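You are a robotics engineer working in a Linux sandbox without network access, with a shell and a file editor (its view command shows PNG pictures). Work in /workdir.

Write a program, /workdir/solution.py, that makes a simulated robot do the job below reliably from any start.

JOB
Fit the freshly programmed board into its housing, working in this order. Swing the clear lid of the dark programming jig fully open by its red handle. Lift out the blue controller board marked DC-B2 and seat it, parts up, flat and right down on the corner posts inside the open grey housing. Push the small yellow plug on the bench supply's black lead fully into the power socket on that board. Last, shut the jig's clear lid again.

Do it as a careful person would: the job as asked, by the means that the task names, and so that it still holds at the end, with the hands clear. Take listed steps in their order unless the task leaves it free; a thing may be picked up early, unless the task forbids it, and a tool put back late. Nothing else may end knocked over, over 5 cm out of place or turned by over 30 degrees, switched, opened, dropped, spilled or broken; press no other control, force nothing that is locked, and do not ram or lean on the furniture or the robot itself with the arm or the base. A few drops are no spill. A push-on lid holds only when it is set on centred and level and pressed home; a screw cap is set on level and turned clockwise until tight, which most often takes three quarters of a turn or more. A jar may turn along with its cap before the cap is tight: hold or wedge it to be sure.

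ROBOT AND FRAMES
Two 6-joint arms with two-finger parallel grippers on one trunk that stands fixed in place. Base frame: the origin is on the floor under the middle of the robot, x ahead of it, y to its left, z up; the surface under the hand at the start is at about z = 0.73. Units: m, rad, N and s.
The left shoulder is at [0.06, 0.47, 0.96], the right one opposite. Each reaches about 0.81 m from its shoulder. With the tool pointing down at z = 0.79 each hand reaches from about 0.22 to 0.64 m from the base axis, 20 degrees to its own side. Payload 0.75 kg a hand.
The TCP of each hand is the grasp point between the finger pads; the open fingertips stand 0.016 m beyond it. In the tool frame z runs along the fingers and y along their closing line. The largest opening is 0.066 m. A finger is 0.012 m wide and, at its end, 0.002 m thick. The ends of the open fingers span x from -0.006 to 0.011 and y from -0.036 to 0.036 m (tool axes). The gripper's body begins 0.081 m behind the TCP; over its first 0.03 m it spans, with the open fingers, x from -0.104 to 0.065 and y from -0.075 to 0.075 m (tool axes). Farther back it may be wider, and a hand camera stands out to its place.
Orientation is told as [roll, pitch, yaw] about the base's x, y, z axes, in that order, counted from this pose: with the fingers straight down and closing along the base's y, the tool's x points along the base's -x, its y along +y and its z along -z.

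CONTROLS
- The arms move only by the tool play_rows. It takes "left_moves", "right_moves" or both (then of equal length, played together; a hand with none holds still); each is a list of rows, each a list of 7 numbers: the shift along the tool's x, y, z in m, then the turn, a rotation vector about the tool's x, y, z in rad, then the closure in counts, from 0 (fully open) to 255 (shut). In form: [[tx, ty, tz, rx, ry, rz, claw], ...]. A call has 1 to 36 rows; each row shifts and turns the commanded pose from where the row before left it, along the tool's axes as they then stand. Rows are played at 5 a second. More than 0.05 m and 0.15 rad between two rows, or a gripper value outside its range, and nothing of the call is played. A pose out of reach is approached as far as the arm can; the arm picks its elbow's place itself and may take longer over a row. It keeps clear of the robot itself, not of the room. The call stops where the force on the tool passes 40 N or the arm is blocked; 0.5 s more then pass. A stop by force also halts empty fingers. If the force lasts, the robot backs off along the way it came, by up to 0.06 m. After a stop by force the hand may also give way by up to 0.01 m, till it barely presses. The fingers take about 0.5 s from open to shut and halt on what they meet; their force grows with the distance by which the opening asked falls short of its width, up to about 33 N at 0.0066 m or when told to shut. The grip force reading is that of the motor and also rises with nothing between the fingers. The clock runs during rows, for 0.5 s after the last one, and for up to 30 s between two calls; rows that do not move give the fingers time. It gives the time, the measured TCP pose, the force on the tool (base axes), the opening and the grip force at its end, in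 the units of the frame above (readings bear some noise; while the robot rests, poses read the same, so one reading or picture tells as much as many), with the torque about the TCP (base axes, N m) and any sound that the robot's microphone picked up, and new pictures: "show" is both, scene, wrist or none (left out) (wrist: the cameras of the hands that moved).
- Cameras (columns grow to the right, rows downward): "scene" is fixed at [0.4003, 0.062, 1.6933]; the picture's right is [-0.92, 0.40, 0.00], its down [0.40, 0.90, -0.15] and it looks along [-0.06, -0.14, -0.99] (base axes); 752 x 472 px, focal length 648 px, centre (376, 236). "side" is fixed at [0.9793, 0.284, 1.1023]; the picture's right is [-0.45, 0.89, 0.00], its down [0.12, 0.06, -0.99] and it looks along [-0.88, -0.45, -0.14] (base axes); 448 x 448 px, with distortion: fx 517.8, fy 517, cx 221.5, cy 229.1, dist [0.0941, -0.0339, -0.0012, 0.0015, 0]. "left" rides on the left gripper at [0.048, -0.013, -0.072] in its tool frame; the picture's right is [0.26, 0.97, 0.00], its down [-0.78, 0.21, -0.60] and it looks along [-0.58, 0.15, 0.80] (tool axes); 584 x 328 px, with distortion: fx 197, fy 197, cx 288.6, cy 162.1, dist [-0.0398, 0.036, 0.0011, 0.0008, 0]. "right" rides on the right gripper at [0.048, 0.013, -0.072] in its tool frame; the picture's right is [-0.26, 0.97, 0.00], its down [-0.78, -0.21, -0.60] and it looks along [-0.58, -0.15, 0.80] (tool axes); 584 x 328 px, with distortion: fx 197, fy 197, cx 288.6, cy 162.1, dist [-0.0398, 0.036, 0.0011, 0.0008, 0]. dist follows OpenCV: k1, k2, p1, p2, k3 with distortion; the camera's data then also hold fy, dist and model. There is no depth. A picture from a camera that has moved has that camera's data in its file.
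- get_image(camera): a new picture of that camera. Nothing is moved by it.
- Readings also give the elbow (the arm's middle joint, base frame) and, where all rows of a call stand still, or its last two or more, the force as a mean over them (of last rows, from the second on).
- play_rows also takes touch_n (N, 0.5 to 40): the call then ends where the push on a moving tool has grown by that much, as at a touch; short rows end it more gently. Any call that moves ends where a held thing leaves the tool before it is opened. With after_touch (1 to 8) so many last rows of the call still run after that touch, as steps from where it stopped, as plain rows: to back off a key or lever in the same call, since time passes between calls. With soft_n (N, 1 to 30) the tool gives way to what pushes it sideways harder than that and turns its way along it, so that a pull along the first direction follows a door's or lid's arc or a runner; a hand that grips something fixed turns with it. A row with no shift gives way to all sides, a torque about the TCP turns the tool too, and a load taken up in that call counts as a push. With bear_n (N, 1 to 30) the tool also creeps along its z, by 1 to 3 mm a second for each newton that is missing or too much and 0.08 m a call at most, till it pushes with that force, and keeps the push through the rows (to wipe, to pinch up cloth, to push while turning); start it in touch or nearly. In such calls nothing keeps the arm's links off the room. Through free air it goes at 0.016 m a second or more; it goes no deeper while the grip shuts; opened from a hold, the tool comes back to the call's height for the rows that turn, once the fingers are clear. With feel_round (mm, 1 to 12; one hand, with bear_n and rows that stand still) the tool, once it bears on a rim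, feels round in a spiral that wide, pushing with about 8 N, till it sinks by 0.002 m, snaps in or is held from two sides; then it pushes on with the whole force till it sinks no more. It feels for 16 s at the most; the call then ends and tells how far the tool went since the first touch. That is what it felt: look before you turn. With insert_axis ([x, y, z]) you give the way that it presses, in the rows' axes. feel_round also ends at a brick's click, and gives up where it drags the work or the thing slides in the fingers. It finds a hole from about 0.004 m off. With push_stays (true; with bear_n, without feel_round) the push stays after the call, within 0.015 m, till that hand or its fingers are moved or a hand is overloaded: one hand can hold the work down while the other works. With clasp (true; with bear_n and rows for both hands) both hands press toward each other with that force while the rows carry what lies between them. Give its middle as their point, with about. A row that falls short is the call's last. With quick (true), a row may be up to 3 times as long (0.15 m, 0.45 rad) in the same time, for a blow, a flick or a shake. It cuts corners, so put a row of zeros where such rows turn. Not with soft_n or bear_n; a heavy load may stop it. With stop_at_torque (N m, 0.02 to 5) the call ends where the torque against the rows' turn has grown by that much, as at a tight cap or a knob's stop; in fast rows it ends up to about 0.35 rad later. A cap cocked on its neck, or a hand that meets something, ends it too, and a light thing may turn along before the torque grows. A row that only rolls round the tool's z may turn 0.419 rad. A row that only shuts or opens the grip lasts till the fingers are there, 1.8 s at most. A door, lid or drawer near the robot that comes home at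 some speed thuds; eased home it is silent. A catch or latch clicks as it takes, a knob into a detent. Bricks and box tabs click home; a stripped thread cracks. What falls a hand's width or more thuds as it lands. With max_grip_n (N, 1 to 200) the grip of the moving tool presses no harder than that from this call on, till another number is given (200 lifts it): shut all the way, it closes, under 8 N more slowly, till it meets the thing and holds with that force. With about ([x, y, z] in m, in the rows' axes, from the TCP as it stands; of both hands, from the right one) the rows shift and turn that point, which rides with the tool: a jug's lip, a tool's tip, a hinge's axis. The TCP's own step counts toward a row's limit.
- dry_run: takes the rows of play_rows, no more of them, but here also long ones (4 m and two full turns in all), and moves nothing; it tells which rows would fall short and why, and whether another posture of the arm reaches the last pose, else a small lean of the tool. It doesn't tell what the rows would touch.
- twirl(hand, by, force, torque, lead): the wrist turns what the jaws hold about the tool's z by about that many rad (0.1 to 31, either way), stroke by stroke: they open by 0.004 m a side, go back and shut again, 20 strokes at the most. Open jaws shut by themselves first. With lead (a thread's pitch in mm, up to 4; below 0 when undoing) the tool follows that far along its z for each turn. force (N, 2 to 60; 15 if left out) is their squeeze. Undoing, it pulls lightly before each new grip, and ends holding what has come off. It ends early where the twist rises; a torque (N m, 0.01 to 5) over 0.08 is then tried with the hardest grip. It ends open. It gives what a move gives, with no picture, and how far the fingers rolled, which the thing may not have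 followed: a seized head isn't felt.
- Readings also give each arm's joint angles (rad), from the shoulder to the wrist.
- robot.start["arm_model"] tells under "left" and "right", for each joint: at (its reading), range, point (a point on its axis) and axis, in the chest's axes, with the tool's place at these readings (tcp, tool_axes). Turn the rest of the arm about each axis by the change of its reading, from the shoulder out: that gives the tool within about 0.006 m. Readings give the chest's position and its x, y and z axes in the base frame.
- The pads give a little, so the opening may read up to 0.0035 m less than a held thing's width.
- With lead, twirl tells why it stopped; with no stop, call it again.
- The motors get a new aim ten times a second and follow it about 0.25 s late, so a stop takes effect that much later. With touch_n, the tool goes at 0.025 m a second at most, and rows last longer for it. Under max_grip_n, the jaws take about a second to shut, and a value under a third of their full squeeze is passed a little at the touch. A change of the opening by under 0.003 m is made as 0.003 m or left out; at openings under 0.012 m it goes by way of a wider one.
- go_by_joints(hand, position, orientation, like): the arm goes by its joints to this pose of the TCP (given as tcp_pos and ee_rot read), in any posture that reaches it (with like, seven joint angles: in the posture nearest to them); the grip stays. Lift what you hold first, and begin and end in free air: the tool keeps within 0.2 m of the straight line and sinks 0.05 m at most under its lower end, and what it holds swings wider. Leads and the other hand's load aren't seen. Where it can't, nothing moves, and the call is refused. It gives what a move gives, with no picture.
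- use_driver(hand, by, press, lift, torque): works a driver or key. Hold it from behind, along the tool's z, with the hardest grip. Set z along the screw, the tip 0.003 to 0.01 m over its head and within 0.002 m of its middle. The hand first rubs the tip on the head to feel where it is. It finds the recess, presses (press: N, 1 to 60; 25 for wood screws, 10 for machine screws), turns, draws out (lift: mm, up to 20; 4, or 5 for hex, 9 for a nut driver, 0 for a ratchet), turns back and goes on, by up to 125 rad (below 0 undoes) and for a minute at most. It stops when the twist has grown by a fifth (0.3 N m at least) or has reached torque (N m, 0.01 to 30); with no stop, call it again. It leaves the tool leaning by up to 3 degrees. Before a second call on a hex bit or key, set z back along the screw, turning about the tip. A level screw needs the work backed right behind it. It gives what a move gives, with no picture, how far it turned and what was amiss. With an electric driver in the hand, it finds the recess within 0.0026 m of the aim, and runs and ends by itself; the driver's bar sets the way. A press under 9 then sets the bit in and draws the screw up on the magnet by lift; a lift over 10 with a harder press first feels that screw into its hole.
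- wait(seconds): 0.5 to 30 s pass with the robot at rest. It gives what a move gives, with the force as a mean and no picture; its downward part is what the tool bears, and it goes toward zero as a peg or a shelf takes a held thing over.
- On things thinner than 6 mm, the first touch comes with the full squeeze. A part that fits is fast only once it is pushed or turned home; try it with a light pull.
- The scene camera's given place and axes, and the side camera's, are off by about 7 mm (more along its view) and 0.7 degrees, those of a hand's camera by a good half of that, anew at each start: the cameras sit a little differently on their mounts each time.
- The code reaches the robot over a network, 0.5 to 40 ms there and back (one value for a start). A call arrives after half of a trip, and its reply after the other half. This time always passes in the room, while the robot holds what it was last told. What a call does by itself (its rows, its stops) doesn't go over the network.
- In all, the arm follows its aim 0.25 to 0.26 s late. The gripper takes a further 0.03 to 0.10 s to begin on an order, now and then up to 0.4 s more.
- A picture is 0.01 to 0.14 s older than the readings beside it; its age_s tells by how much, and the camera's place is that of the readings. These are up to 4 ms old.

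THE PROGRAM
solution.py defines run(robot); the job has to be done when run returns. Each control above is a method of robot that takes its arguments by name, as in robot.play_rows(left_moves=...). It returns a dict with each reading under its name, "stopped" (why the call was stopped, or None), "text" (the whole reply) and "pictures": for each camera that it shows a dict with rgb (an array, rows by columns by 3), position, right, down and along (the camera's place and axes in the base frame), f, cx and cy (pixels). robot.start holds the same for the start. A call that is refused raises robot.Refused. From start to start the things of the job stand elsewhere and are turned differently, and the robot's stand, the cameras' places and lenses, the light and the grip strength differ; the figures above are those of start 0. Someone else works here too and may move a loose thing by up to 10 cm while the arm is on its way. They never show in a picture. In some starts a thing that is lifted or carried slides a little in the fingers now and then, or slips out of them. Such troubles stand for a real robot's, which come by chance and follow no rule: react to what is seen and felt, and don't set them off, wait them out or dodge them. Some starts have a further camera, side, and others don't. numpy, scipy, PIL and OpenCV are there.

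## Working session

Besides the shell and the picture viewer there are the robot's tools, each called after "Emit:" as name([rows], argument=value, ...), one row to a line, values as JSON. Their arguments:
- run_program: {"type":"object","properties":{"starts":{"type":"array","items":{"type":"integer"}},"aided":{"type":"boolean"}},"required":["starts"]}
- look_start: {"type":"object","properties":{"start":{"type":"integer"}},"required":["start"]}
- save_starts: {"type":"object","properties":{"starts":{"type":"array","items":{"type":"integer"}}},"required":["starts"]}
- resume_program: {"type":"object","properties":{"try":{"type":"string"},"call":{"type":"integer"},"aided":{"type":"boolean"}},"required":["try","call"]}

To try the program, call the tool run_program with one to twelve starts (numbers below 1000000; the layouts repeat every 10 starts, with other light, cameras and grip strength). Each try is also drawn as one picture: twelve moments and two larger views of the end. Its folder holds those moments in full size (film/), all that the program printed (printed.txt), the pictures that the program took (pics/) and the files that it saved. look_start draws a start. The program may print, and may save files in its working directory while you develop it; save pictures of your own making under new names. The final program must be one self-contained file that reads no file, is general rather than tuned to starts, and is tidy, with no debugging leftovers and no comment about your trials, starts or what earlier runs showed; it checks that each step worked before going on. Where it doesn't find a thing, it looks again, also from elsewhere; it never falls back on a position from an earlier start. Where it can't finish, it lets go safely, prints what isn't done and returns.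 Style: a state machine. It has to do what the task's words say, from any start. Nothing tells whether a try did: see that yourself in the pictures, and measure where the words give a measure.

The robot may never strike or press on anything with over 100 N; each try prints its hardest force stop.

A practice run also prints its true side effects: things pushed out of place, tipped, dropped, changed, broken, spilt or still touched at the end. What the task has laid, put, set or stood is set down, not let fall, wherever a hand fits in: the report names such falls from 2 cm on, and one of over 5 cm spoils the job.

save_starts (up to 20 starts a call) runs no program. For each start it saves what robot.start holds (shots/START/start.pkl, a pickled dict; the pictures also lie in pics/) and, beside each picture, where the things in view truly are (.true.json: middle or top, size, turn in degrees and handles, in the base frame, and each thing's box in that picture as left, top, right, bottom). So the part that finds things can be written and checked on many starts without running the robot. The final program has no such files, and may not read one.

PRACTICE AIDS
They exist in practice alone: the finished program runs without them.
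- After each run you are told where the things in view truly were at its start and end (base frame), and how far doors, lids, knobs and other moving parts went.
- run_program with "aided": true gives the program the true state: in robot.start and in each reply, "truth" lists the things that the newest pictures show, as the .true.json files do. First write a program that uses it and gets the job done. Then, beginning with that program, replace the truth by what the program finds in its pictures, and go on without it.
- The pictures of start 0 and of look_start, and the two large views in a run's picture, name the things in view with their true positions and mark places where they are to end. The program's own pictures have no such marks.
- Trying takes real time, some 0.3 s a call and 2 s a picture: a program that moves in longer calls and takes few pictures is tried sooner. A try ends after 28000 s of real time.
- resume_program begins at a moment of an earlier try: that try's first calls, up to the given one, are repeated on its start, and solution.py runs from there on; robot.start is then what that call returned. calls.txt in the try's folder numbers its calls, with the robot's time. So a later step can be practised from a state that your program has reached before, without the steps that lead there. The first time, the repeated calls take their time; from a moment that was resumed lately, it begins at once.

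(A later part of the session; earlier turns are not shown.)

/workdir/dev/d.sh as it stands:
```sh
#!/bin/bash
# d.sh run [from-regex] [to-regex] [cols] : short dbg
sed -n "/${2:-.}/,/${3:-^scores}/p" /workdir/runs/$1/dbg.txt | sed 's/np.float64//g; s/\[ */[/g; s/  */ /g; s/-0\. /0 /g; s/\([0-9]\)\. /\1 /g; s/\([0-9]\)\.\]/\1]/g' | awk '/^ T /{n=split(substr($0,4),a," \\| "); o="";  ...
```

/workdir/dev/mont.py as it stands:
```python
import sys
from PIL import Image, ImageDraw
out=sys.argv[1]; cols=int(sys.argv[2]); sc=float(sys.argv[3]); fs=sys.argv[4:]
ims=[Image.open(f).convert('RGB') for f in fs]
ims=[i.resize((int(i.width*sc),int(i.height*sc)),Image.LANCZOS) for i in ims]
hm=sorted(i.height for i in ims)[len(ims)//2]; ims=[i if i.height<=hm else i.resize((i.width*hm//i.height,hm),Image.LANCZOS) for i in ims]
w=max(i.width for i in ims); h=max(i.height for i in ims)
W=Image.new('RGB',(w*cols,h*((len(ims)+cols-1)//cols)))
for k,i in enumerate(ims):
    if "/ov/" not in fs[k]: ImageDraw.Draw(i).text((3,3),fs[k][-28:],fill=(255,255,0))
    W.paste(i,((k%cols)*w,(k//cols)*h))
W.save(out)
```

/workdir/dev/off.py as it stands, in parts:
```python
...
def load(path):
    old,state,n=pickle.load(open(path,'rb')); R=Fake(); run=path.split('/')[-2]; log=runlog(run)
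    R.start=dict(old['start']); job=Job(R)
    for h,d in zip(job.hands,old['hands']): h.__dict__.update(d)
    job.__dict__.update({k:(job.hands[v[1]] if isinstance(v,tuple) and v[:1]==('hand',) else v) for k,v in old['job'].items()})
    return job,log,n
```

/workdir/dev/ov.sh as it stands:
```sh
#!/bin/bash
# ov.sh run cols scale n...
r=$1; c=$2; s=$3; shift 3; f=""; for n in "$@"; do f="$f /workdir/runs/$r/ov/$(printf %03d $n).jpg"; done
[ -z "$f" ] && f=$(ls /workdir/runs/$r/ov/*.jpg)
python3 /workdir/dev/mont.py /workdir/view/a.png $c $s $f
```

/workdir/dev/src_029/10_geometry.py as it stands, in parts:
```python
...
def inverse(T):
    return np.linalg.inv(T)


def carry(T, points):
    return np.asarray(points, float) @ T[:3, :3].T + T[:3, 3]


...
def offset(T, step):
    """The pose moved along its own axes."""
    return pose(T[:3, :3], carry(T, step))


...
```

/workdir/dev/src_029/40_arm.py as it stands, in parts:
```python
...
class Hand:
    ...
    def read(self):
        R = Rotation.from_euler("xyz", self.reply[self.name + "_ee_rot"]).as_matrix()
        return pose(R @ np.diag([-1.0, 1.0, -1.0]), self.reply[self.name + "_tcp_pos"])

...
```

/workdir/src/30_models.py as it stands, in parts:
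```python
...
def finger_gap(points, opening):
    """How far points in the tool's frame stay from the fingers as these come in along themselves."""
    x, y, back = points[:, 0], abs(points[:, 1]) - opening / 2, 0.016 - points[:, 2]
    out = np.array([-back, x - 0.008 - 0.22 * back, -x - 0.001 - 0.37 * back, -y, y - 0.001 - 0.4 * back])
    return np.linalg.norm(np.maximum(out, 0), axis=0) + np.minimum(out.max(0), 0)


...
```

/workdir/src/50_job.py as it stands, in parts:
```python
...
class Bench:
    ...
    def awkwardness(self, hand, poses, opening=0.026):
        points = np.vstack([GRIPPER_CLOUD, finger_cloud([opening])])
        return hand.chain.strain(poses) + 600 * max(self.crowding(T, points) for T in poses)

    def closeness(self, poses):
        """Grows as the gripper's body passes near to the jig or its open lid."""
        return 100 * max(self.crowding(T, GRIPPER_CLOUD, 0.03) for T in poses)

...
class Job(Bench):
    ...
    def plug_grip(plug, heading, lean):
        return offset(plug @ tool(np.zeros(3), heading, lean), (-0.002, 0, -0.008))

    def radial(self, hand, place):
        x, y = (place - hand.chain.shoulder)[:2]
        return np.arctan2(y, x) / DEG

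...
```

```bash
cd /workdir && dev/d.sh 030_start85 '== study_plug 91' '^END' 170
```

```text
== study_plug 91 lid 95
92 r at [361.7 -94.2 832 ] miss [4.2 -1.4 2.2] 0.5 w65.7 
 T | brd 409,-84,747 y-135 t0 | hou 410,-85,746 y-135 t0 | jig 527,68,788 y-135 t0 | lid 95.0 | plg 624,-174,748 y128 t0
 agree r [394.8 -79.1 730 ] y45.9 t0.0 twist [0.5 -0.3 2.6] shift [-15.5 9.3 1.2]
94 r at [569.7 -208.2 841.5] miss [3.4 -2.2 3.8] 0.5 w65.7 
96 r at [579.4 -155.1 824.1] miss [-1.1 -1.1 0 ] 0.3 w65.7 
== take_plug 97 lid 95
 choice [(78.91995052578343), (30.0), (0.044)] 1.12 7.5s
98 r grip ((0.044),) w43.7 0.2
99 r at [599.4 -207.6 818.5] miss [1.9 1.8 5.4] 0.9 w43.7 
100 r at [602.3 -205.6 824 ] miss [-1 -0.2 -0.1] 0.4 w43.7 
102 r at [603.7 -182 797.9] miss [0.7 -0.9 0 ] 0.3 w43.7 
104 r at [607.6 -173.2 777.9] miss [-0.1 -1 0 ] 0.3 w43.7 
106 r at [609.4 -164.6 759.6] miss [0.6 -0.9 -0.6] 0.2 w43.7 
107 r at [609.9 -166.7 757.6] miss [0.1 1.2 1.4] 0.3 w43.7 
108 r at [609.9 -164.9 759.4] miss [0.1 -0.6 -0.4] 0.1 w43.7 
110 r grip (0,) w13.0 32.8
111 r at [608 -166.1 809.3] miss [1.3 1 3.7] 0.6 w13.6 
== aim_plug 111 lid 95
 choice [70] 4.79 0.4s
112 r at [418.3 -57.4 819.4] miss [-0.8 -0.5 -4.6] 0.6 w13.3 
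113 r at [417.2 -57.8 814.7] miss [0.3 -0.1 0.1] 0.3 w13.3 
 T | plg 430,-64,807 y105 t5
 agree r [394.8 -79.1 743 ] y45.9 t0.0 twist [-0.2 -0.6 2.8] shift [-16 9.3 -1.1]
 plugerr [1.4 -1.5 -0.6] foot [2.5 1.1 35.1] tilt 6/5 held [1 -0.6 -0.1]
115 r at [417.9 -58.6 795.8] miss [-1.1 0.5 -0.9] 0.5 w13.3 
 T | plg 431,-66,788 y104 t1
 agree r [394.8 -79.1 743 ] y45.9 t0.0 twist [-0.5 -1 2.6] shift [-16.8 9.6 -0.6]
 plugerr [1.9 -0.5 0.1] foot [-0.4 -1 16.5] tilt 2/1 held [1.2 -0.7 0 ]
117 r at [416.3 -59.3 786.8] miss [0.2 0.9 1 ] 0.2 w13.0 
118 r at [417.6 -57.2 790.2] miss [-1.1 -1.2 -2.4] 0.7 w13.0 
119 r at [416.3 -57.9 787.9] miss [0.2 -0.5 -0.1] 0.1 w13.3 
 T | plg 431,-65,780 y104 t2
 agree r [394.8 -79.1 743 ] y45.9 t0.0 twist [-0.5 -0.6 2.5] shift [-16.3 9.2 -1.1]
 plugerr [1.3 -0.5 -0.8] foot [0.3 0.1 7.7] tilt 1/2 held [1.4 -0.9 0 ]
121 r at [415 -59.7 784.1] miss [1.4 1.1 1.6] 0.3 w13.3 
122 r at [416.6 -57.7 786.4] miss [-0.2 -0.9 -0.7] 0.1 w13.3 
123 r at [416.9 -59.3 786.3] miss [-0.5 0.7 -0.6] 0.2 w13.3 
124 r at [415 -58.1 785.1] miss [1.4 -0.5 0.6] 0.3 w13.3 
125 r at [415.9 -58.2 778.2] miss [0.5 -0.4 -3.5] 0.2 F[0 0 -0.5] read [-4.9 -4.6 8.7] w13.0 s0.467
== feel_socket 125 lid 95
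126 r at [416.2 -59.3 796.6] miss [-0.3 1.1 1.6] 0.5 w13.0 
== aim_plug 126 lid 95
 choice [70] 0.03 0.0s
127 r at [418.9 -55.8 813 ] miss [-0.9 -0.2 -1 ] 0.3 w13.0 
 T | brd 410,-84,747 y-135 t0 | plg 433,-63,807 y105 t2
 agree r [394.8 -79.1 743 ] y45.9 t0.0 twist [-0.7 -1.4 2.5] shift [-17.5 8.7 -0.3]
 plugerr [-1.4 0.1 1.1] foot [1.5 0.3 36.5] tilt 6/2 held [-0.1 0.2 -0.4]
129 r at [417.7 -55.9 791.2] miss [0.6 0.2 0.9] 0.1 w12.7 
 T | plg 432,-63,784 y106 t5
 agree r [394.8 -79.1 743 ] y45.9 t0.0 twist [-0.8 -1.1 2.6] shift [-17.3 8.9 -0.6]
 plugerr [-0.7 -0.8 1.5] foot [-0.5 0.4 14 ] tilt 2/5 held [0.5 0 -0.1]
131 r at [417.5 -56 785.1] miss [0.4 -0.2 -0.1] 0.2 w13.6 
 T | plg 433,-63,778 y105 t3
 agree r [394.8 -79.1 743 ] y45.9 t0.0 twist [-0.5 -1 2.7] shift [-16.9 9.2 -0.8]
 plugerr [-1.1 -0.4 1.4] foot [0.3 -0.2 7.9] tilt 0/3 held [0.2 -0.4 -0.2]
133 r at [418.2 -56.4 782.6] miss [-0.6 0.6 0.4] 0.5 w13.6 
134 r at [418.1 -56.6 783.2] miss [-0.5 0.8 -0.2] 0.1 w13.6 
135 r at [418 -56 784] miss [-0.4 0.2 -1 ] 0.1 w13.6 
136 r at [417 -55.5 782.8] miss [0.6 -0.3 0.2] 0.3 w13.6 
137 r at [417.3 -55.4 775.9] miss [0.3 -0.4 -3.9] 0.2 F[0 0 -0.5] read [-4.3 -4.4 10.1] w13.6 s0.482
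== feel_socket 137 lid 95
== push_plug 137 lid 95
138 r at [416.5 -56.1 772.9] miss [0.8 0.7 2 ] 0.6 F[0.3 0.3 -4 ] read [0.9 1.1 8.9] w12.4 s0.482
139 r at [416.6 -56.3 772.5] miss [0.7 0.9 2.4] 0.6 F[0.8 0.8 -6 ] read [3.5 1.9 12.5] w12.4 s0.482
 ! 140 play_rows None [('heard', 'snap')]
140 r at [417 -56.4 771.6] miss [0.3 1 3.3] 0.7 F[1.3 1.4 -8 ] read [4.4 1.7 14.9] w12.4 s0.482
 ! 143 play_rows None [('heard', 'pop')]
143 r grip (0.026,) w26.4 0.1
144 r at [410.3 -73.6 839 ] miss [-0.2 -1.9 -0.4] 0.4 w26.4 
== check_plug 144 lid 95
145 r at [373.5 -103.4 836.4] miss [-0.4 -0.9 -2.2] 0.5 w26.4 
 T | brd 409,-85,747 y-136 t0 | hou 410,-84,746 y-135 t0 | plg 423,-78,761 y153 t104
 agree r [394.8 -79.1 730 ] y45.9 t0.0 twist [0 -0.9 2.1] shift [-15.4 8.9 -0.1]
148 r at [363.1 -91 833.5] miss [0.4 0.8 0.7] 0.2 w66.0 
 agree r [394.8 -79.1 730 ] y45.9 t0.0 twist [0.6 -0.1 2.3] shift [-14.9 9.1 1.5]
== find_plug 149 lid 95
150 r at [306.8 -363 1071.4] miss [3.2 3 -1.4] 1.1 w66.0 
== study_plug 151 lid 95
152 r at [370.1 -102.2 830.9] miss [2.9 -1.9 3.3] 0.8 w66.0 
 agree r [394.8 -79.1 730 ] y45.9 t0.0 twist [0.2 -0.7 2.2] shift [-15.2 8.9 0.3]
154 r at [397.7 -124 847.4] miss [0.1 -2.9 -2.1] 0.6 w66.0 
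156 r at [373.5 -77.6 824.5] miss [-0.9 -0.8 -0.4] 0.3 w66.0 
== stand_plug 157 lid 95
== give_up 157 lid 95
159 r grip (0.026,) w26.0 0.1
160 r at [352.1 -82 891.6] miss [-1 -0.8 -0.8] 0.5 w26.0 
== finish 160 lid 95
161 r at [304.7 -360.9 1071.1] miss [5.3 0.9 -1.1] 0.6 w26.0 
END board [1.4 0 1 ] t 0 plug [-15.1 -2.7 14 ] t 104 done 2 723s
```

```bash
cd /workdir && dev/d.sh 030_start83 '== study_plug' '== check_plug' 170; grep '^scores' runs/030_start8?/dbg.txt | cut -c1-900
```

```text
== study_plug 85 lid 95
86 r at [301.8 -151.1 831.5] miss [3.3 2.3 2.7] 0.9 w65.9 
 T | brd 339,-154,747 y-136 t0 | hou 339,-155,746 y-135 t0 | jig 456,-3,788 y-135 t0 | lid 95.0 | plg 440,-271,748 y-122 t0
 agree r [333.9 -132 730 ] y44.1 t0.0 twist [0 -0.2 -1.6] shift [-1.7 21.6 -0.8]
88 r at [427.4 -265.4 857.1] miss [0.6 -2.2 2.2] 0.4 w65.9 
90 r at [419.8 -242.4 829.6] miss [-2.2 -1.4 -2.1] 0.2 w65.9 
== take_plug 91 lid 95
 choice [(20.497129545622336), (12.0), (0.034)] 0.01 0.0s
92 r grip ((0.034),) w34.0 0.0
93 r at [421.8 -253.7 833.8] miss [0.3 -0.1 -1.2] 0.3 w34.0 
95 r at [430.6 -251.1 801.1] miss [0.2 -0.6 2.2] 0.2 w34.0 
97 r at [434.9 -250.5 780.7] miss [1.2 0.1 0.1] 0.3 w34.0 
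99 r at [440.9 -249.4 759.6] miss [-0.4 0.1 -0.3] 0.1 w34.0 
101 r grip (0,) w12.2 33.2
102 r at [441.4 -250.7 814.5] miss [0.3 0.9 0.1] 0.3 w12.2 
== aim_plug 102 lid 95
 choice [-30] 1.53 0.2s
103 r at [359.6 -114.6 815.6] miss [-1.7 1.3 0.1] 0.6 w12.2 
 T | plg 362,-136,805 y-170 t4
 agree r [333.9 -132 743 ] y44.1 t0.0 twist [-0.8 -1.8 -1.1] shift [-2.3 19.5 0.1]
 plugerr [0.7 -1.2 0.3] foot [-1.8 -2.3 33.8] tilt 1/4 held [-1.6 0.1 0 ]
105 r at [360.1 -114.2 796.3] miss [-1 0.2 -0.5] 0.1 w12.2 
 T | plg 363,-134,787 y-170 t3
 agree r [333.9 -132 743 ] y44.1 t0.0 twist [-0.7 -3 -0.9] shift [-4.1 19.9 0.9]
 plugerr [2.1 -1.9 0.9] foot [0.9 -4.6 16.7] tilt 7/3 held [1.4 -0.7 0.1]
107 r at [356.6 -112.5 787.8] miss [0.9 0.4 0.8] 0.2 w12.2 
 T | plg 360,-133,778 y-170 t5
 agree r [333.9 -132 743 ] y44.1 t0.0 twist [-0.7 -2.9 -0.9] shift [-4.3 19.4 0.8]
 plugerr [0.7 -1.3 0.5] foot [-1.7 1.2 7 ] tilt 1/5 held [0.1 -0.1 -0.1]
109 r at [359 -112.5 787.7] miss [-0.6 -0.9 -1 ] 0.3 w12.2 
110 r at [357.6 -114.8 785.9] miss [0.8 1.4 0.8] 0.4 w12.2 
111 r at [358.9 -113.6 786 ] miss [-0.5 0.2 0.7] 0.2 w12.2 
112 r at [358.4 -112.5 787.6] miss [0 -0.9 -0.9] 0.1 w12.2 
113 r at [359.5 -111.3 781.9] miss [-1.1 -2.1 -6.2] 0.7 F[0 0 -0.5] read [1.6 2.4 14.7] w12.2 s0.453
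== feel_socket 113 lid 95
== push_plug 113 lid 95
114 r at [359.6 -111.2 781.9] miss [-0.1 -0.1 -1 ] 0.2 F[0.3 0.3 -4 ] read [-2 -1.9 14.2] w12.2 s0.453
115 r at [359.5 -111.1 781.8] miss [0 -0.2 -0.9] 0.2 F[0.3 0.4 -6 ] read [-2 -2.4 15.4] w12.2 s0.453
116 r at [359.3 -110.9 781.6] miss [0.2 -0.4 -0.7] 0.3 F[0.5 0.5 -8 ] read [-6.2 -4.9 17.4] w12.2 s0.452
117 r at [359.5 -111 781.5] miss [0 -0.3 -0.6] 0.4 F[0.7 0.4 -10 ] read [-6 -5.2 21.8] w12.2 s0.453
118 r at [359.5 -111.3 781.1] miss [0 0 -0.2] 0.4 F[0.8 0.4 -12 ] read [-1.7 -1.7 24.3] w12.2 s0.452
119 r at [359.3 -111.1 780.7] miss [0.2 -0.2 0.2] 0.5 F[0.9 0.6 -14 ] read [0.6 1.9 27.9] w12.2 s0.452
120 r at [359 -111 780.3] miss [0.5 -0.3 0.6] 0.6 F[1.2 0.6 -16 ] read [-4.8 -4.5 30.2] w12.0 s0.452
122 r at [359.1 -111.9 799.4] miss [-0.1 0.7 1.6] 0.3 w12.0 
== aim_plug 122 lid 95
 choice [-40] 0.94 0.2s
123 r at [357.9 -113.5 815.3] miss [0.4 -0.1 0.4] 0.2 w12.0 
 T | brd 340,-153,747 y-135 t0 | plg 361,-132,806 y176 t2
 agree r [333.9 -132 743 ] y44.1 t0.0 twist [-2.4 -2.1 -1.8] shift [-5.4 20.1 -0.6]
 plugerr [0.3 -0.8 -1.3] foot [-1.4 1 33.2] tilt 2/2 held [-0.2 -0.4 0 ]
125 r at [358.5 -115 794.9] miss [0.3 1.5 0.8] 0.3 w12.0 
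 T | plg 362,-134,787 y177 t2
 agree r [333.9 -132 743 ] y44.1 t0.0 twist [-1.9 -2.2 -1.8] shift [-5.9 19.5 -0.3]
 plugerr [0.1 -0.9 -0.9] foot [-1.9 0.2 14.6] tilt 2/2 held [-0.7 -0.3 0 ]
127 r at [359.3 -113.4 789.5] miss [-0.3 -0.4 -0.8] 0.2 w12.0 
 T | plg 364,-132,781 y178 t1
 agree r [333.9 -132 743 ] y44.1 t0.0 twist [-1.4 -2.6 -1.7] shift [-5.8 19.3 0.4]
 plugerr [-0.5 -1.2 0 ] foot [0.8 0.7 9.5] tilt 2/1 held [-1.1 -0.2 0 ]
129 r at [359.5 -114.4 786.6] miss [-0.4 0.5 0.1] 0.1 w12.0 
130 r at [360.3 -112.5 781.8] miss [-1.2 -1.4 -6.1] 0.4 F[0 0 -0.5] read [-1 -3.3 11.8] w12.0 s0.459
== feel_socket 130 lid 95
== push_plug 130 lid 95
131 r at [360.5 -111.8 781.2] miss [-0.2 -0.7 -0.4] 0.2 F[0.3 0.3 -4 ] read [-6.6 -9 10.8] w12.0 s0.459
132 r at [360.6 -111.8 781 ] miss [-0.3 -0.7 -0.2] 0.4 F[0.3 0.1 -6 ] read [-3.5 -3 13.4] w12.0 s0.459
133 r at [360.6 -111.8 780.8] miss [-0.3 -0.7 0 ] 0.3 F[0.3 -0.1 -8 ] read [-4.4 -2.9 17.2] w12.0 s0.459
 ! 134 play_rows None [('heard', 'snap')]
134 r at [360.4 -112.4 779.8] miss [-0.1 -0.1 1 ] 0.5 F[0.2 -0.3 -10 ] read [0.4 1.7 18.9] w12.2 s0.459
137 r grip (0.026,) w26.2 0.2
138 r at [354.3 -107.5 848.7] miss [1.1 0.9 1.5] 0.3 w26.2 
== check_plug 138 lid 95
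runs/030_start80/dbg.txt:scores 0:0.92/0.92/0.92 0:0.85/0.85/0.85 3:0.80 4:0.83 6:0.69 9:0.69 15:0.99 17:0.95 19:0.94 45:0.75 46:0.83 48:0.88 49:0.93 54:0.88 57:0.84 59:0.83 62:0.88 66:0.86/0.93 68:0.85/0.92 70:0.88/0.92 72:0.84/0.79 76:0.82/0.80 83:0.91/0.89 85:0.88/0.90 89:0.84 91:0.93 93:0.97 96:0.94 98:0.93 100:0.91 102:0.91 106:0.88/0.79 108:0.90/0.71 110:0.90/0.67 122:0.82/0.82/0.98 124:0.85/0.81/0.97 126:0.74 129:0.89 131:0.74 133:0.65 149:0.75
runs/030_start83/dbg.txt:scores 0:0.98/0.98/0.98 0:0.96/0.96/0.96 3:0.91 4:0.76 6:0.72 9:0.59 15:0.99 17:0.96 19:0.92 44:0.85 45:0.76 47:0.89 48:0.94 52:0.87 54:0.85 56:0.82 59:0.90 63:0.86/0.95 65:0.84/0.94 67:0.90/0.93 69:0.87/0.90 71:0.85/0.83 81:0.88/0.89 83:0.91/0.90 87:0.82 89:0.63 91:0.83 94:0.71 96:0.80 98:0.84 100:0.76 104:0.87/0.50 106:0.87/0.62 108:0.87/0.80 124:0.84/0.74 126:0.84/0.78 128:0.88/0.77 141:0.68/0.80/0.97 143:0.81/0.83/0.96 145:0.85 148:0.85 150:0.70 152:0.59 170:0.87
runs/030_start85/dbg.txt:scores 0:0.97/0.97/0.97 0:0.91/0.91/0.91 3:0.92 4:0.87 6:0.67 9:0.59 15:0.99 17:0.95 19:0.91 45:0.87 46:0.87 48:0.87 49:0.93 53:0.87 55:0.87 57:0.85 60:0.91 64:0.90/0.94 67:0.88/0.90 69:0.93/0.91 73:0.89/0.91 77:0.88/0.93 87:0.90/0.89 89:0.86/0.90 93:0.84 95:0.95 97:0.89 101:0.94 103:0.92 105:0.91 109:0.90 114:0.79/0.89 116:0.74/0.87 120:0.76/0.84 128:0.86/0.91 130:0.75/0.83 132:0.73/0.82 147:0.83/0.74/0.22 149:0.87/0.75/0.23 153:0.83 155:0.61 157:0.78
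```

```bash
cd /workdir && cat > /tmp/a.py <<'E'
import pickle,numpy as np
L=pickle.load(open('runs/030_start85/log.pkl','rb'))['log']
for n,k,kw,r in L:
    if 136<=n<=145:
        print(n,k,len(kw.get('right_moves',[])),r['clock'],r['right_tcp_pos'],r['right_ee_rot'],r['right_wrist_force'],r['right_torque'],r['right_width'],r['right_grip_force'],r.get('heard'))
        if n in (140,141,142,143): print('    ',np.round(np.array(kw['right_moves'])*1e3,1).tolist()[:4]); print(r['text'][:600])
E
python3 /tmp/a.py; ls runs/030_start85/film runs/030_start85/pics | head -60; cat runs/030_start85/calls.txt | sed -n 135,146p
```

```text
136 play_rows 11 292.9 [0.4339, -0.0647, 0.7836] [0.04, -0.396, 1.164] [-2.4, -2.5, 3.8] [-0.01, 0.13, 0.02] 0.0136 33.3 None
137 play_rows 9 295.3 [0.4342, -0.0646, 0.7767] [0.037, -0.396, 1.164] [-4.3, -4.4, 10.1] [-0.3, 0.33, 0.11] 0.0136 32.7 None
138 play_rows 5 296.8 [0.4334, -0.0653, 0.7737] [0.035, -0.391, 1.173] [0.9, 1.1, 8.9] [0.09, -0.1, -0.02] 0.0124 33.5 None
139 play_rows 5 298.3 [0.4335, -0.0655, 0.7733] [0.033, -0.391, 1.174] [3.5, 1.9, 12.5] [-0.15, 0.43, 0.09] 0.0124 33.3 None
140 play_rows 5 299.8 [0.4339, -0.0656, 0.7724] [0.032, -0.391, 1.176] [4.4, 1.7, 14.9] [-0.23, 0.4, 0.06] 0.0124 32.8 snap
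     [[3.5, 0.8, 3.6, -0.1, 9.7, -11.8, 255000.0], [-0.2, 0.0, -0.0, -1.9, -1.1, 10.1, 255000.0], [-0.3, 0.8, 0.1, -0.6, 0.1, -1.6, 255000.0], [-0.0, -0.0, 0.0, 0.0, -0.0, 0.0, 255000.0]]
clock: 299.8
left_tcp_pos: [0.3215, 0.3594, 1.08]
left_ee_rot: [-0.047, -0.021, -0.449]
left_wrist_force: [-0.3, 0.2, -0.2]
left_mean force: [0.74, -0.21, 0.29]
left_torque: [0.01, 0.0, 0.05]
left_width: 0.0657
left_grip_force: 0.0
left_joint angles: [0.367, -0.26, 0.0, 1.782, 0.049, 1.602, -0.082]
left_elbow: [0.0421, 0.4769, 1.2649]
right_tcp_pos: [0.4339, -0.0656, 0.7724]
right_ee_rot: [0.032, -0.391, 1.176]
right_wrist_force: [4.4, 1.7, 14.9]
right_mean force: [3.98, 3.07, 15.04]
right_torque: [-0.23, 0.4, 0.06]
right_width: 0.0124
right_grip_force: 32.8
right_joint angles: [0.757, 0.738, 
141 play_rows 2 300.8 [0.4337, -0.0654, 0.7724] [0.03, -0.389, 1.176] [-1.5, -0.9, -3.3] [0.35, -0.34, -0.14] 0.0124 32.9 None
     [[-21.6, -4.3, -22.2, 19.2, -59.0, -6.7, 255000.0], [0.0, 0.0, 0.0, -0.0, 0.0, 0.0, 255000.0]]
clock: 300.8
left_tcp_pos: [0.3215, 0.3594, 1.08]
left_ee_rot: [-0.047, -0.021, -0.449]
left_wrist_force: [0.4, -0.3, 0.8]
left_torque: [-0.01, 0.02, 0.03]
left_width: 0.0657
left_grip_force: 0.1
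left_joint angles: [0.367, -0.26, 0.0, 1.782, 0.049, 1.602, -0.082]
left_elbow: [0.0421, 0.4769, 1.2649]
right_tcp_pos: [0.4337, -0.0654, 0.7724]
right_ee_rot: [0.03, -0.389, 1.176]
right_wrist_force: [-1.5, -0.9, -3.3]
right_torque: [0.35, -0.34, -0.14]
right_width: 0.0124
right_grip_force: 32.9
right_joint angles: [0.761, 0.738, 0.0, 1.494, 0.33, 0.586, -0.668]
right_elbow: [0.2381, -0.2999, 1.1421]
142 play_rows 2 301.7 [0.4337, -0.0654, 0.7725] [0.028, -0.387, 1.176] [-0.9, -0.7, -2.2] [0.31, -0.31, -0.16] 0.0124 33.3 None
     [[-0.1, 0.3, 0.0, 2.0, 2.0, 0.1, 255000.0], [-0.0, -0.0, 0.0, -0.0, -0.0, -0.0, 255000.0]]
clock: 301.7
left_tcp_pos: [0.3215, 0.3594, 1.08]
left_ee_rot: [-0.047, -0.021, -0.449]
left_wrist_force: [0.1, 0.7, -0.1]
left_torque: [0.01, 0.03, 0.02]
left_width: 0.0657
left_grip_force: 0.1
left_joint angles: [0.367, -0.26, 0.0, 1.782, 0.049, 1.602, -0.082]
left_elbow: [0.0421, 0.4769, 1.2649]
right_tcp_pos: [0.4337, -0.0654, 0.7725]
right_ee_rot: [0.028, -0.387, 1.176]
right_wrist_force: [-0.9, -0.7, -2.2]
right_torque: [0.31, -0.31, -0.16]
right_width: 0.0124
right_grip_force: 33.3
right_joint angles: [0.761, 0.738, 0.0, 1.494, 0.328, 0.588, -0.667]
right_elbow: [0.2381, -0.2999, 1.1421
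143 play_rows 5 303.6 [0.4336, -0.0652, 0.7725] [0.026, -0.389, 1.176] [7.5, 5.7, -1.8] [-0.28, 0.32, 0.17] 0.0264 0.1 pop
     [[-0.0, -0.0, 0.0, -0.0, -0.0, -0.0, 155000.0], [-0.0, -0.0, 0.0, -0.0, -0.0, -0.0, 155000.0], [-0.0, -0.0, 0.0, -0.0, -0.0, -0.0, 155000.0], [-0.0, -0.0, 0.0, -0.0, -0.0, -0.0, 155000.0]]
clock: 303.6
left_tcp_pos: [0.3215, 0.3594, 1.08]
left_ee_rot: [-0.047, -0.021, -0.449]
left_wrist_force: [-0.2, -0.8, -0.3]
left_mean force: [0.57, -0.37, 0.06]
left_torque: [0.01, 0.0, 0.05]
left_width: 0.0657
left_grip_force: 0.0
left_joint angles: [0.367, -0.26, 0.0, 1.782, 0.049, 1.602, -0.082]
left_elbow: [0.0421, 0.4769, 1.2649]
right_tcp_pos: [0.4336, -0.0652, 0.7725]
right_ee_rot: [0.026, -0.389, 1.176]
right_wrist_force: [7.5, 5.7, -1.8]
right_mean force: [7.44, 6.0, -1.61]
right_torque: [-0.28, 0.32, 0.17]
right_width: 0.0264
right_grip_force: 0.1
right_joint angles: [0.761, 0.738, 
144 play_rows 9 305.9 [0.4272, -0.0828, 0.8398] [0.028, -0.394, 1.181] [11.3, 11.9, -7.5] [0.34, -0.32, -0.15] 0.0264 0.2 None
145 play_rows 9 308.3 [0.3904, -0.1126, 0.8372] [0.018, -0.318, 0.81] [6.3, 6.9, -7.4] [0.08, -0.18, 0.02] 0.0264 0.0 None
runs/030_start85/film:
00_0s.png
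01_16s.png
02_44s.png
03_62s.png
04_86s.png
05_107s.png
06_126s.png
07_160s.png
08_201s.png
09_243s.png
10_304s.png
11_342s.png

runs/030_start85/pics:
000_left.json
000_left.png
000_right.json
000_right.png
000_scene.json
000_scene.png
000_side.json
000_side.png
004_scene.json
004_scene.png
005_scene.json
005_scene.png
008_left.json
008_left.png
011_left.json
011_left.png
019_right.json
019_right.png
022_right.json
022_right.png
024_right.json
024_right.png
061_scene.json
061_scene.png
062_scene.json
062_scene.png
064_left.json
064_left.png
065_left.json
065_left.png
071_left.json
071_left.png
073_left.json
073_left.png
075_left.json
075_left.png
079_left.json
079_left.png
084_left.json
084_left.png
088_left.json
088_left.png
090_left.json
090_left.png
095_left.json
135 290.1 s play_rows
136 292.9 s play_rows
137 295.3 s play_rows
138 296.8 s play_rows
139 298.3 s play_rows
140 299.8 s play_rows
141 300.8 s play_rows
142 301.7 s play_rows
143 303.6 s play_rows
144 305.9 s play_rows
145 308.3 s play_rows
146 311.2 s play_rows
```

```bash
cd /workdir && dev/ov.sh 030_start85 2 1 128 132 147 149
```

```text
(no output)
```

View /workdir/view/a.png

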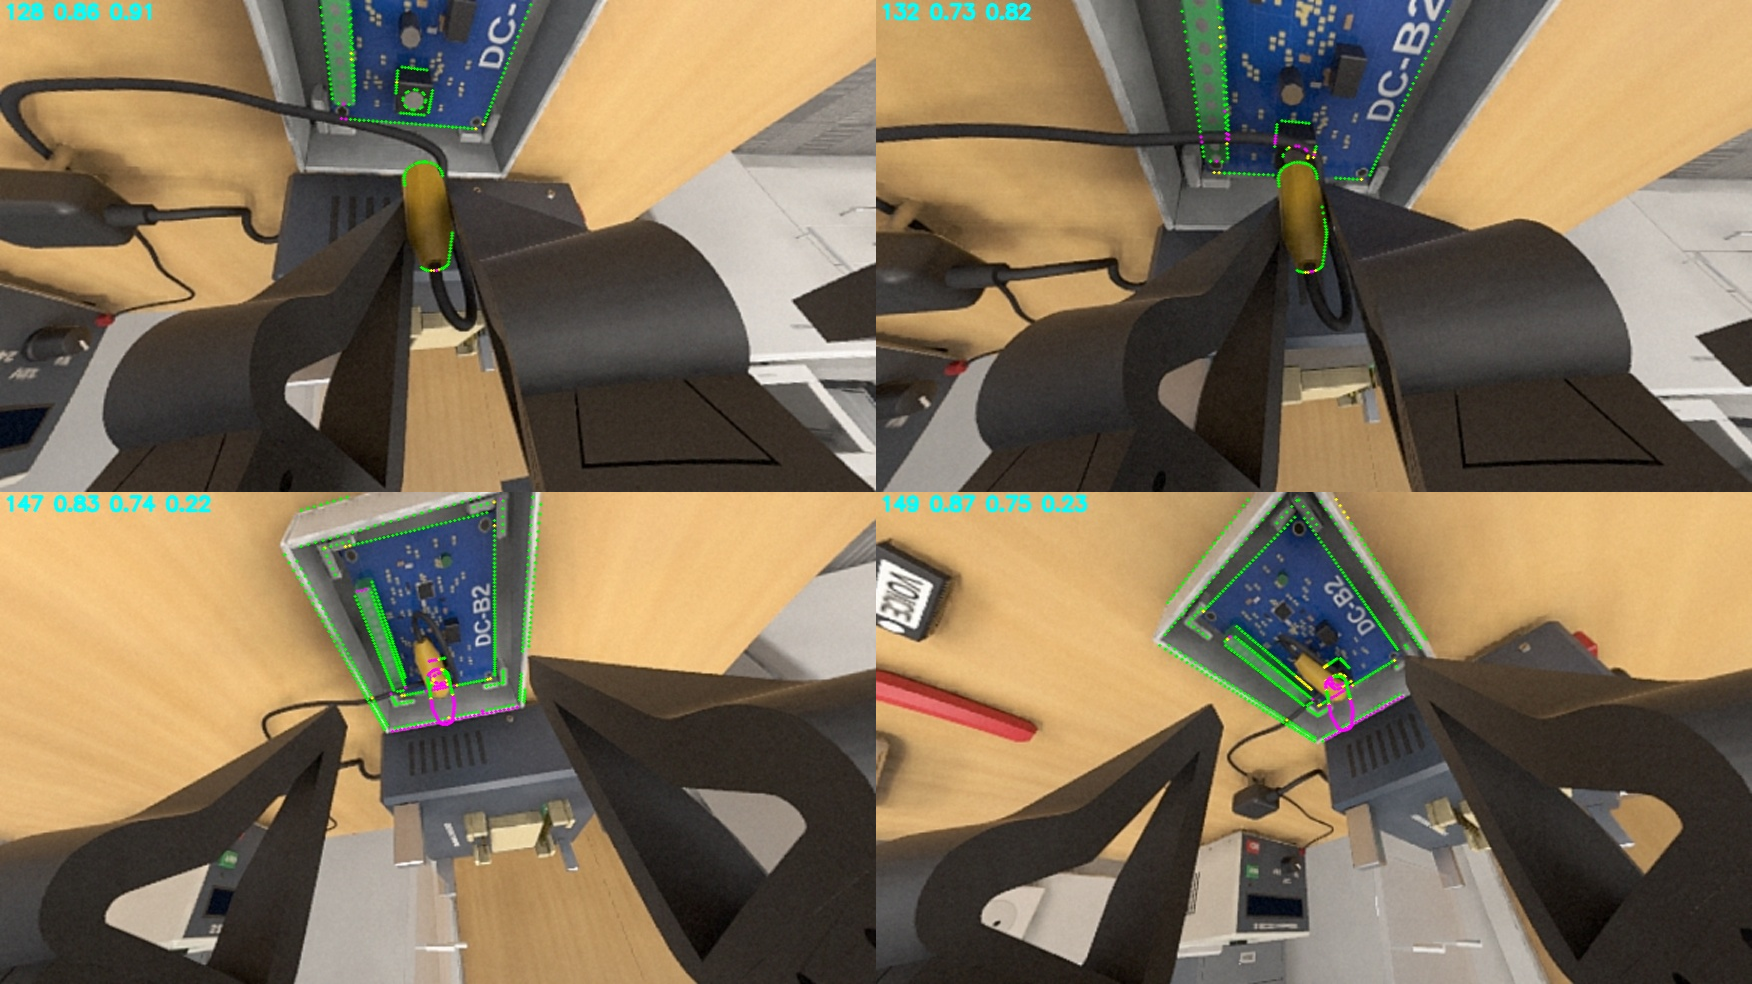

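```bash
cd /workdir && dev/ov.sh 030_start85 2 1 95 97 105 109; cat dev/pv.py; cat dev/off.py
```

```text
# replay study_plug offline on logged pictures
exec(open('/workdir/dev/off.py').read())
def study(run,k=0):
    fs=sorted(glob.glob(f'/workdir/runs/{run}/st_*_study_plug.pkl') or glob.glob(f'/workdir/runs/{run}/st_*_take_plug.pkl'),key=lambda s:int(s.split('st_')[-1].split('_')[0]))
    job,log,n=load(fs[k]); raw=pickle.load(open(f'/workdir/runs/{run}/log.pkl','rb'))['log']
    scene=[r for m,c,kw,r in raw if m<=n and c=='get_image' and kw['camera']=='scene'][-1]
    job.overview=(View(scene['pictures']['scene']),job.plug[:3,3]); job.plug=resting_plugs(job.plug[:3,3])[0]
    shots=iter([m for m,c,kw,r in raw if m>n and c=='get_image']); hand=job.hands[1]; job.seen=[]; job.repeats=0
    class R:
        def get_image(s,camera): hand.reply=log[next(shots)]; return hand.reply
    hand.robot=R(); job.park=job.travel=job.withdraw=hand.grip=hand.settle=hand.move=lambda *a,**k:True
    sp=job.sight_plug
    def sp2(h,v,*a): r=sp(h,v,*a); job.seen.append((v,job.plug,r)); return r
    job.sight_plug=sp2
    return job,job.study_plug()
# offline: load a Job from a state pickle
exec(open('/workdir/dev/ld.py').read())
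import __main__
class Fake:
    class Refused(Exception): pass
def load(path):
    old,state,n=pickle.load(open(path,'rb')); R=Fake(); run=path.split('/')[-2]; log=runlog(run)
    R.start=dict(old['start']); job=Job(R)
    for h,d in zip(job.hands,old['hands']): h.__dict__.update(d)
    job.__dict__.update({k:(job.hands[v[1]] if isinstance(v,tuple) and v[:1]==('hand',) else v) for k,v in old['job'].items()})
    return job,log,n
```

View /workdir/view/a.png

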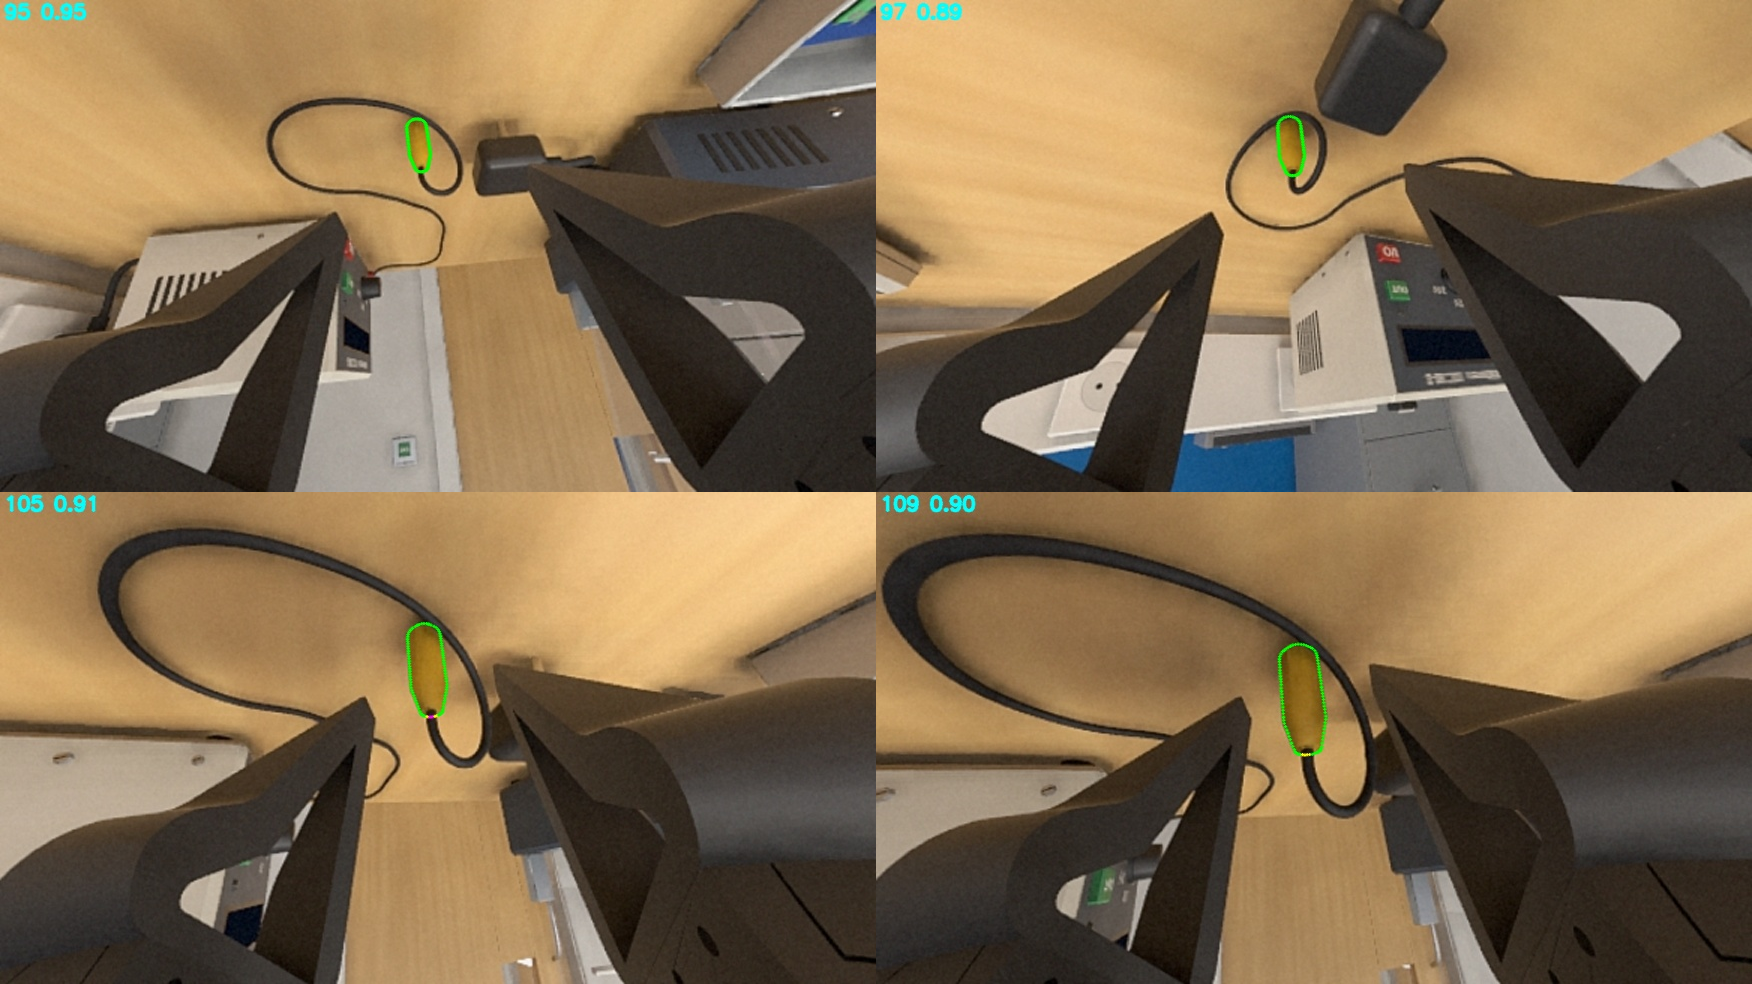

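```bash
cd /workdir && cat > /tmp/a.py <<'E'
exec(open('/workdir/dev/off.py').read())
np.set_printoptions(precision=0,suppress=True,linewidth=200)
job,log,n=load('/workdir/runs/030_start85/st_97_take_plug.pkl')
print((job.lead[::2]*1e3).T)
hand=job.hands[1]; print('radial',job.radial(hand,job.plug[:3,3]))
for heading in range(-90,160,10):
    row=[]
    for lean in (6,12,18,24,30,36):
        grip = inverse(job.plug_grip(np.eye(4), heading, lean)); lead=carry(grip,job.lead)
        best=max((finger_gap(lead,o).min(),o) for o in (0.02,0.026,0.034,0.044))
        close=min(finger_gap(lead,o).min() for o in np.arange(0.013,best[1],0.002))
        poses = [offset(job.plug_grip(job.plug, heading, lean), (0, 0, -away)) for away in (0, 0.075)]
        t=job.awkwardness(hand, poses, best[1]) + job.closeness(poses)
        row.append(f'{best[0]*1e3:3.0f}@{best[1]*1e3:2.0f} c{close*1e3:3.0f} t{min(t,99):2.0f}')
    print(f'{heading:4d}',' | '.join(row))
E
python3 /tmp/a.py
```

```text
[[  0.   0.  -1.  -2.  -6.  -9. -11. -13. -14. -15. -15. -14. -13. -12. -11.  -9.  -6.  -4.  -1.   1.   3.]
 [  0.  -1.  -0.   3.   7.  12.  16.  18.  19.  19.  18.  16.  13.   8.   4.  -1.  -5. -10. -16. -21. -27.]
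 [ 15.  21.  27.  32.  33.  32.  28.  23.  17.  11.   6.   0.  -5.  -9. -12. -16. -18. -21. -22. -23. -22.]]
radial 28.91995052578344
 -90   9@44 c -4 t99 |   8@44 c -5 t99 |   8@44 c -6 t99 |   7@44 c -7 t99 |   7@44 c -7 t99 |   7@44 c -7 t99
 -80  12@44 c -1 t99 |  12@44 c -2 t99 |  12@44 c -3 t99 |  11@44 c -3 t99 |  10@44 c -4 t99 |  10@44 c -4 t99
 -70  14@44 c  2 t95 |  14@44 c  1 t99 |  14@44 c  1 t99 |  14@44 c  0 t99 |  14@44 c -0 t99 |  14@44 c -1 t99
 -60  15@44 c  5 t80 |  15@44 c  5 t84 |  15@44 c  4 t92 |  15@44 c  4 t99 |  15@44 c  4 t99 |  16@44 c  3 t99
 -50  16@44 c  5 t60 |  16@44 c  5 t99 |  16@44 c  5 t99 |  16@44 c  5 t99 |  16@44 c  5 t99 |  16@44 c  5 t99
 -40  17@44 c  2 t99 |  17@44 c  1 t99 |  16@44 c  1 t55 |  16@44 c  1 t54 |  16@44 c  1 t40 |  16@44 c  1 t40
 -30  13@44 c -1 t99 |  13@44 c -2 t62 |  12@44 c -2 t14 |  12@44 c -3 t 7 |  12@44 c -3 t 5 |  12@44 c -3 t 5
 -20  10@44 c -3 t99 |   9@44 c -5 t31 |   9@44 c -5 t 5 |   9@44 c -6 t 2 |   9@44 c -7 t 2 |   9@44 c -7 t 3
 -10   6@44 c -5 t99 |   5@44 c -7 t 8 |   5@44 c -8 t 3 |   5@44 c -8 t 1 |   5@44 c -8 t 1 |   5@44 c -8 t 1
   0   3@44 c -8 t62 |   3@44 c -8 t 6 |   3@44 c -8 t 1 |   3@44 c -8 t 0 |   3@44 c -8 t 0 |   3@44 c -8 t 0
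  10   0@44 c -8 t46 |   0@44 c -8 t 5 |   0@44 c -8 t 1 |   0@44 c -8 t 0 |   0@44 c -8 t 0 |   0@44 c -7 t 0
  20  -1@44 c -8 t90 |  -1@44 c -8 t 4 |  -1@44 c -8 t 0 |  -1@44 c -8 t 0 |  -1@44 c -7 t 0 |  -1@44 c -6 t 1
  30  -2@44 c -8 t87 |  -2@44 c -8 t 4 |  -2@44 c -8 t 0 |  -2@44 c -6 t 0 |  -2@44 c -5 t 0 |  -1@20 c -1 t 2
  40  -2@44 c -8 t92 |  -2@44 c -8 t 4 |  -2@44 c -6 t 0 |  -2@44 c -4 t 0 |   0@20 c  0 t 0 |   3@20 c  3 t 1
  50  -2@44 c -8 t99 |  -2@44 c -7 t 5 |  -1@44 c -5 t 1 |   0@26 c -2 t 0 |   2@20 c  1 t 0 |   3@20 c  3 t 0
  60   0@44 c -7 t99 |   1@44 c -5 t 7 |   2@44 c -2 t 2 |   2@44 c -0 t 0 |   3@20 c  3 t 0 |   3@20 c  3 t 0
  70   4@44 c -6 t99 |   5@44 c -4 t 9 |   5@44 c -1 t 3 |   5@44 c  1 t 1 |   5@44 c  1 t 0 |   5@44 c  0 t 0
  80   7@44 c -4 t99 |   9@44 c -2 t40 |   8@44 c -0 t 6 |   8@44 c  2 t 3 |   8@44 c  3 t 1 |   8@44 c  3 t 1
  90  11@44 c -2 t99 |  11@44 c -1 t48 |  11@44 c  1 t28 |  11@44 c  3 t 7 |  11@44 c  4 t 5 |  10@44 c  4 t 4
 100  13@44 c  0 t99 |  13@44 c  1 t99 |  13@44 c  2 t45 |  13@44 c  4 t71 |  13@44 c  5 t59 |  13@44 c  5 t56
 110  15@44 c  3 t99 |  14@44 c  3 t57 |  14@44 c  4 t99 |  14@44 c  5 t99 |  14@44 c  6 t99 |  14@44 c  6 t99
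 120  16@44 c  5 t85 |  16@44 c  5 t99 |  16@44 c  6 t99 |  16@44 c  6 t93 |  16@44 c  6 t99 |  16@44 c  6 t99
 130  17@44 c  5 t99 |  17@44 c  6 t99 |  17@44 c  6 t99 |  17@44 c  6 t99 |  16@44 c  6 t99 |  16@44 c  6 t99
 140  17@44 c  3 t99 |  17@44 c  4 t99 |  17@44 c  5 t99 |  17@44 c  6 t99 |  17@44 c  6 t99 |  17@44 c  6 t99
 150  15@44 c  0 t99 |  16@44 c  2 t99 |  17@44 c  4 t99 |  17@44 c  5 t99 |  17@44 c  5 t99 |  17@44 c  5 t99
```

```bash
cd /workdir && for d in runs/0[2-3]*5; do [ -f $d/dbg.txt ] && echo $d $(grep -A1 '== take_plug' $d/dbg.txt | grep choice | sed 's/np.float64//g') $(awk '/== take_plug/{f=1} f&&/choice/{print; c++} c>=2{exit}' $d/dbg.txt | sed 's/np.float64//g' | tr '\n' ' ') $(awk '/== take_plug/{f=1} f&&/grip \(0,\)/{print; exit}' $d/dbg.txt) $(grep '^END' $d/dbg.txt); done; python3 -c "
from PIL import Image
im=Image.open('runs/030_start85/film/10_304s.png'); print(im.size)"
```

```text
runs/020_start5 choice [(47.93798333269885), 36] 0.04 0.9s choice [10] 0.01 0.0s 133 r grip (0,) w12.2 32.8 END board [-0. -2.8 3. ] t 5 plug [ 0.3 -1.2 25. ] t 5 done 4 1108s
runs/021_start35 choice [(58.24185415638844), 30] 0.00 1.0s choice [10] 0.01 0.0s 112 r grip (0,) w12.1 32.9 END board [-2.1 -0.7 1. ] t 0 plug [ 0.4 0.4 25. ] t 0 done 4 1012s
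runs/025_start65 choice [(56.945694590122045), 36] 0.00 1.0s choice [0] 0.00 0.0s 114 r grip (0,) w12.2 33.0 END board [-2.1 -2.1 1. ] t 0 plug [-1. -0.1 25. ] t 0 done 4 1312s
runs/029_start85 choice [(69.72771700335575), 36] 0.09 1.2s choice [(-8.981105250886028), 12] 9.08 0.5s 109 r grip (0,) w0.0 25.8 END board [-0.7 0.7 1. ] t 0 plug [ 82.4 -205.2 -10. ] t 90 done 2 671s
runs/030_start85 choice [(78.91995052578343), (30.0), (0.044)] 1.12 7.5s choice [(78.91995052578343), (30.0), (0.044)] 1.12 7.5s choice [70] 4.79 0.4s 110 r grip (0,) w13.0 32.8 END board [1.4 0. 1. ] t 0 plug [-15.1 -2.7 14. ] t 104 done 2 723s
(640, 400)
```

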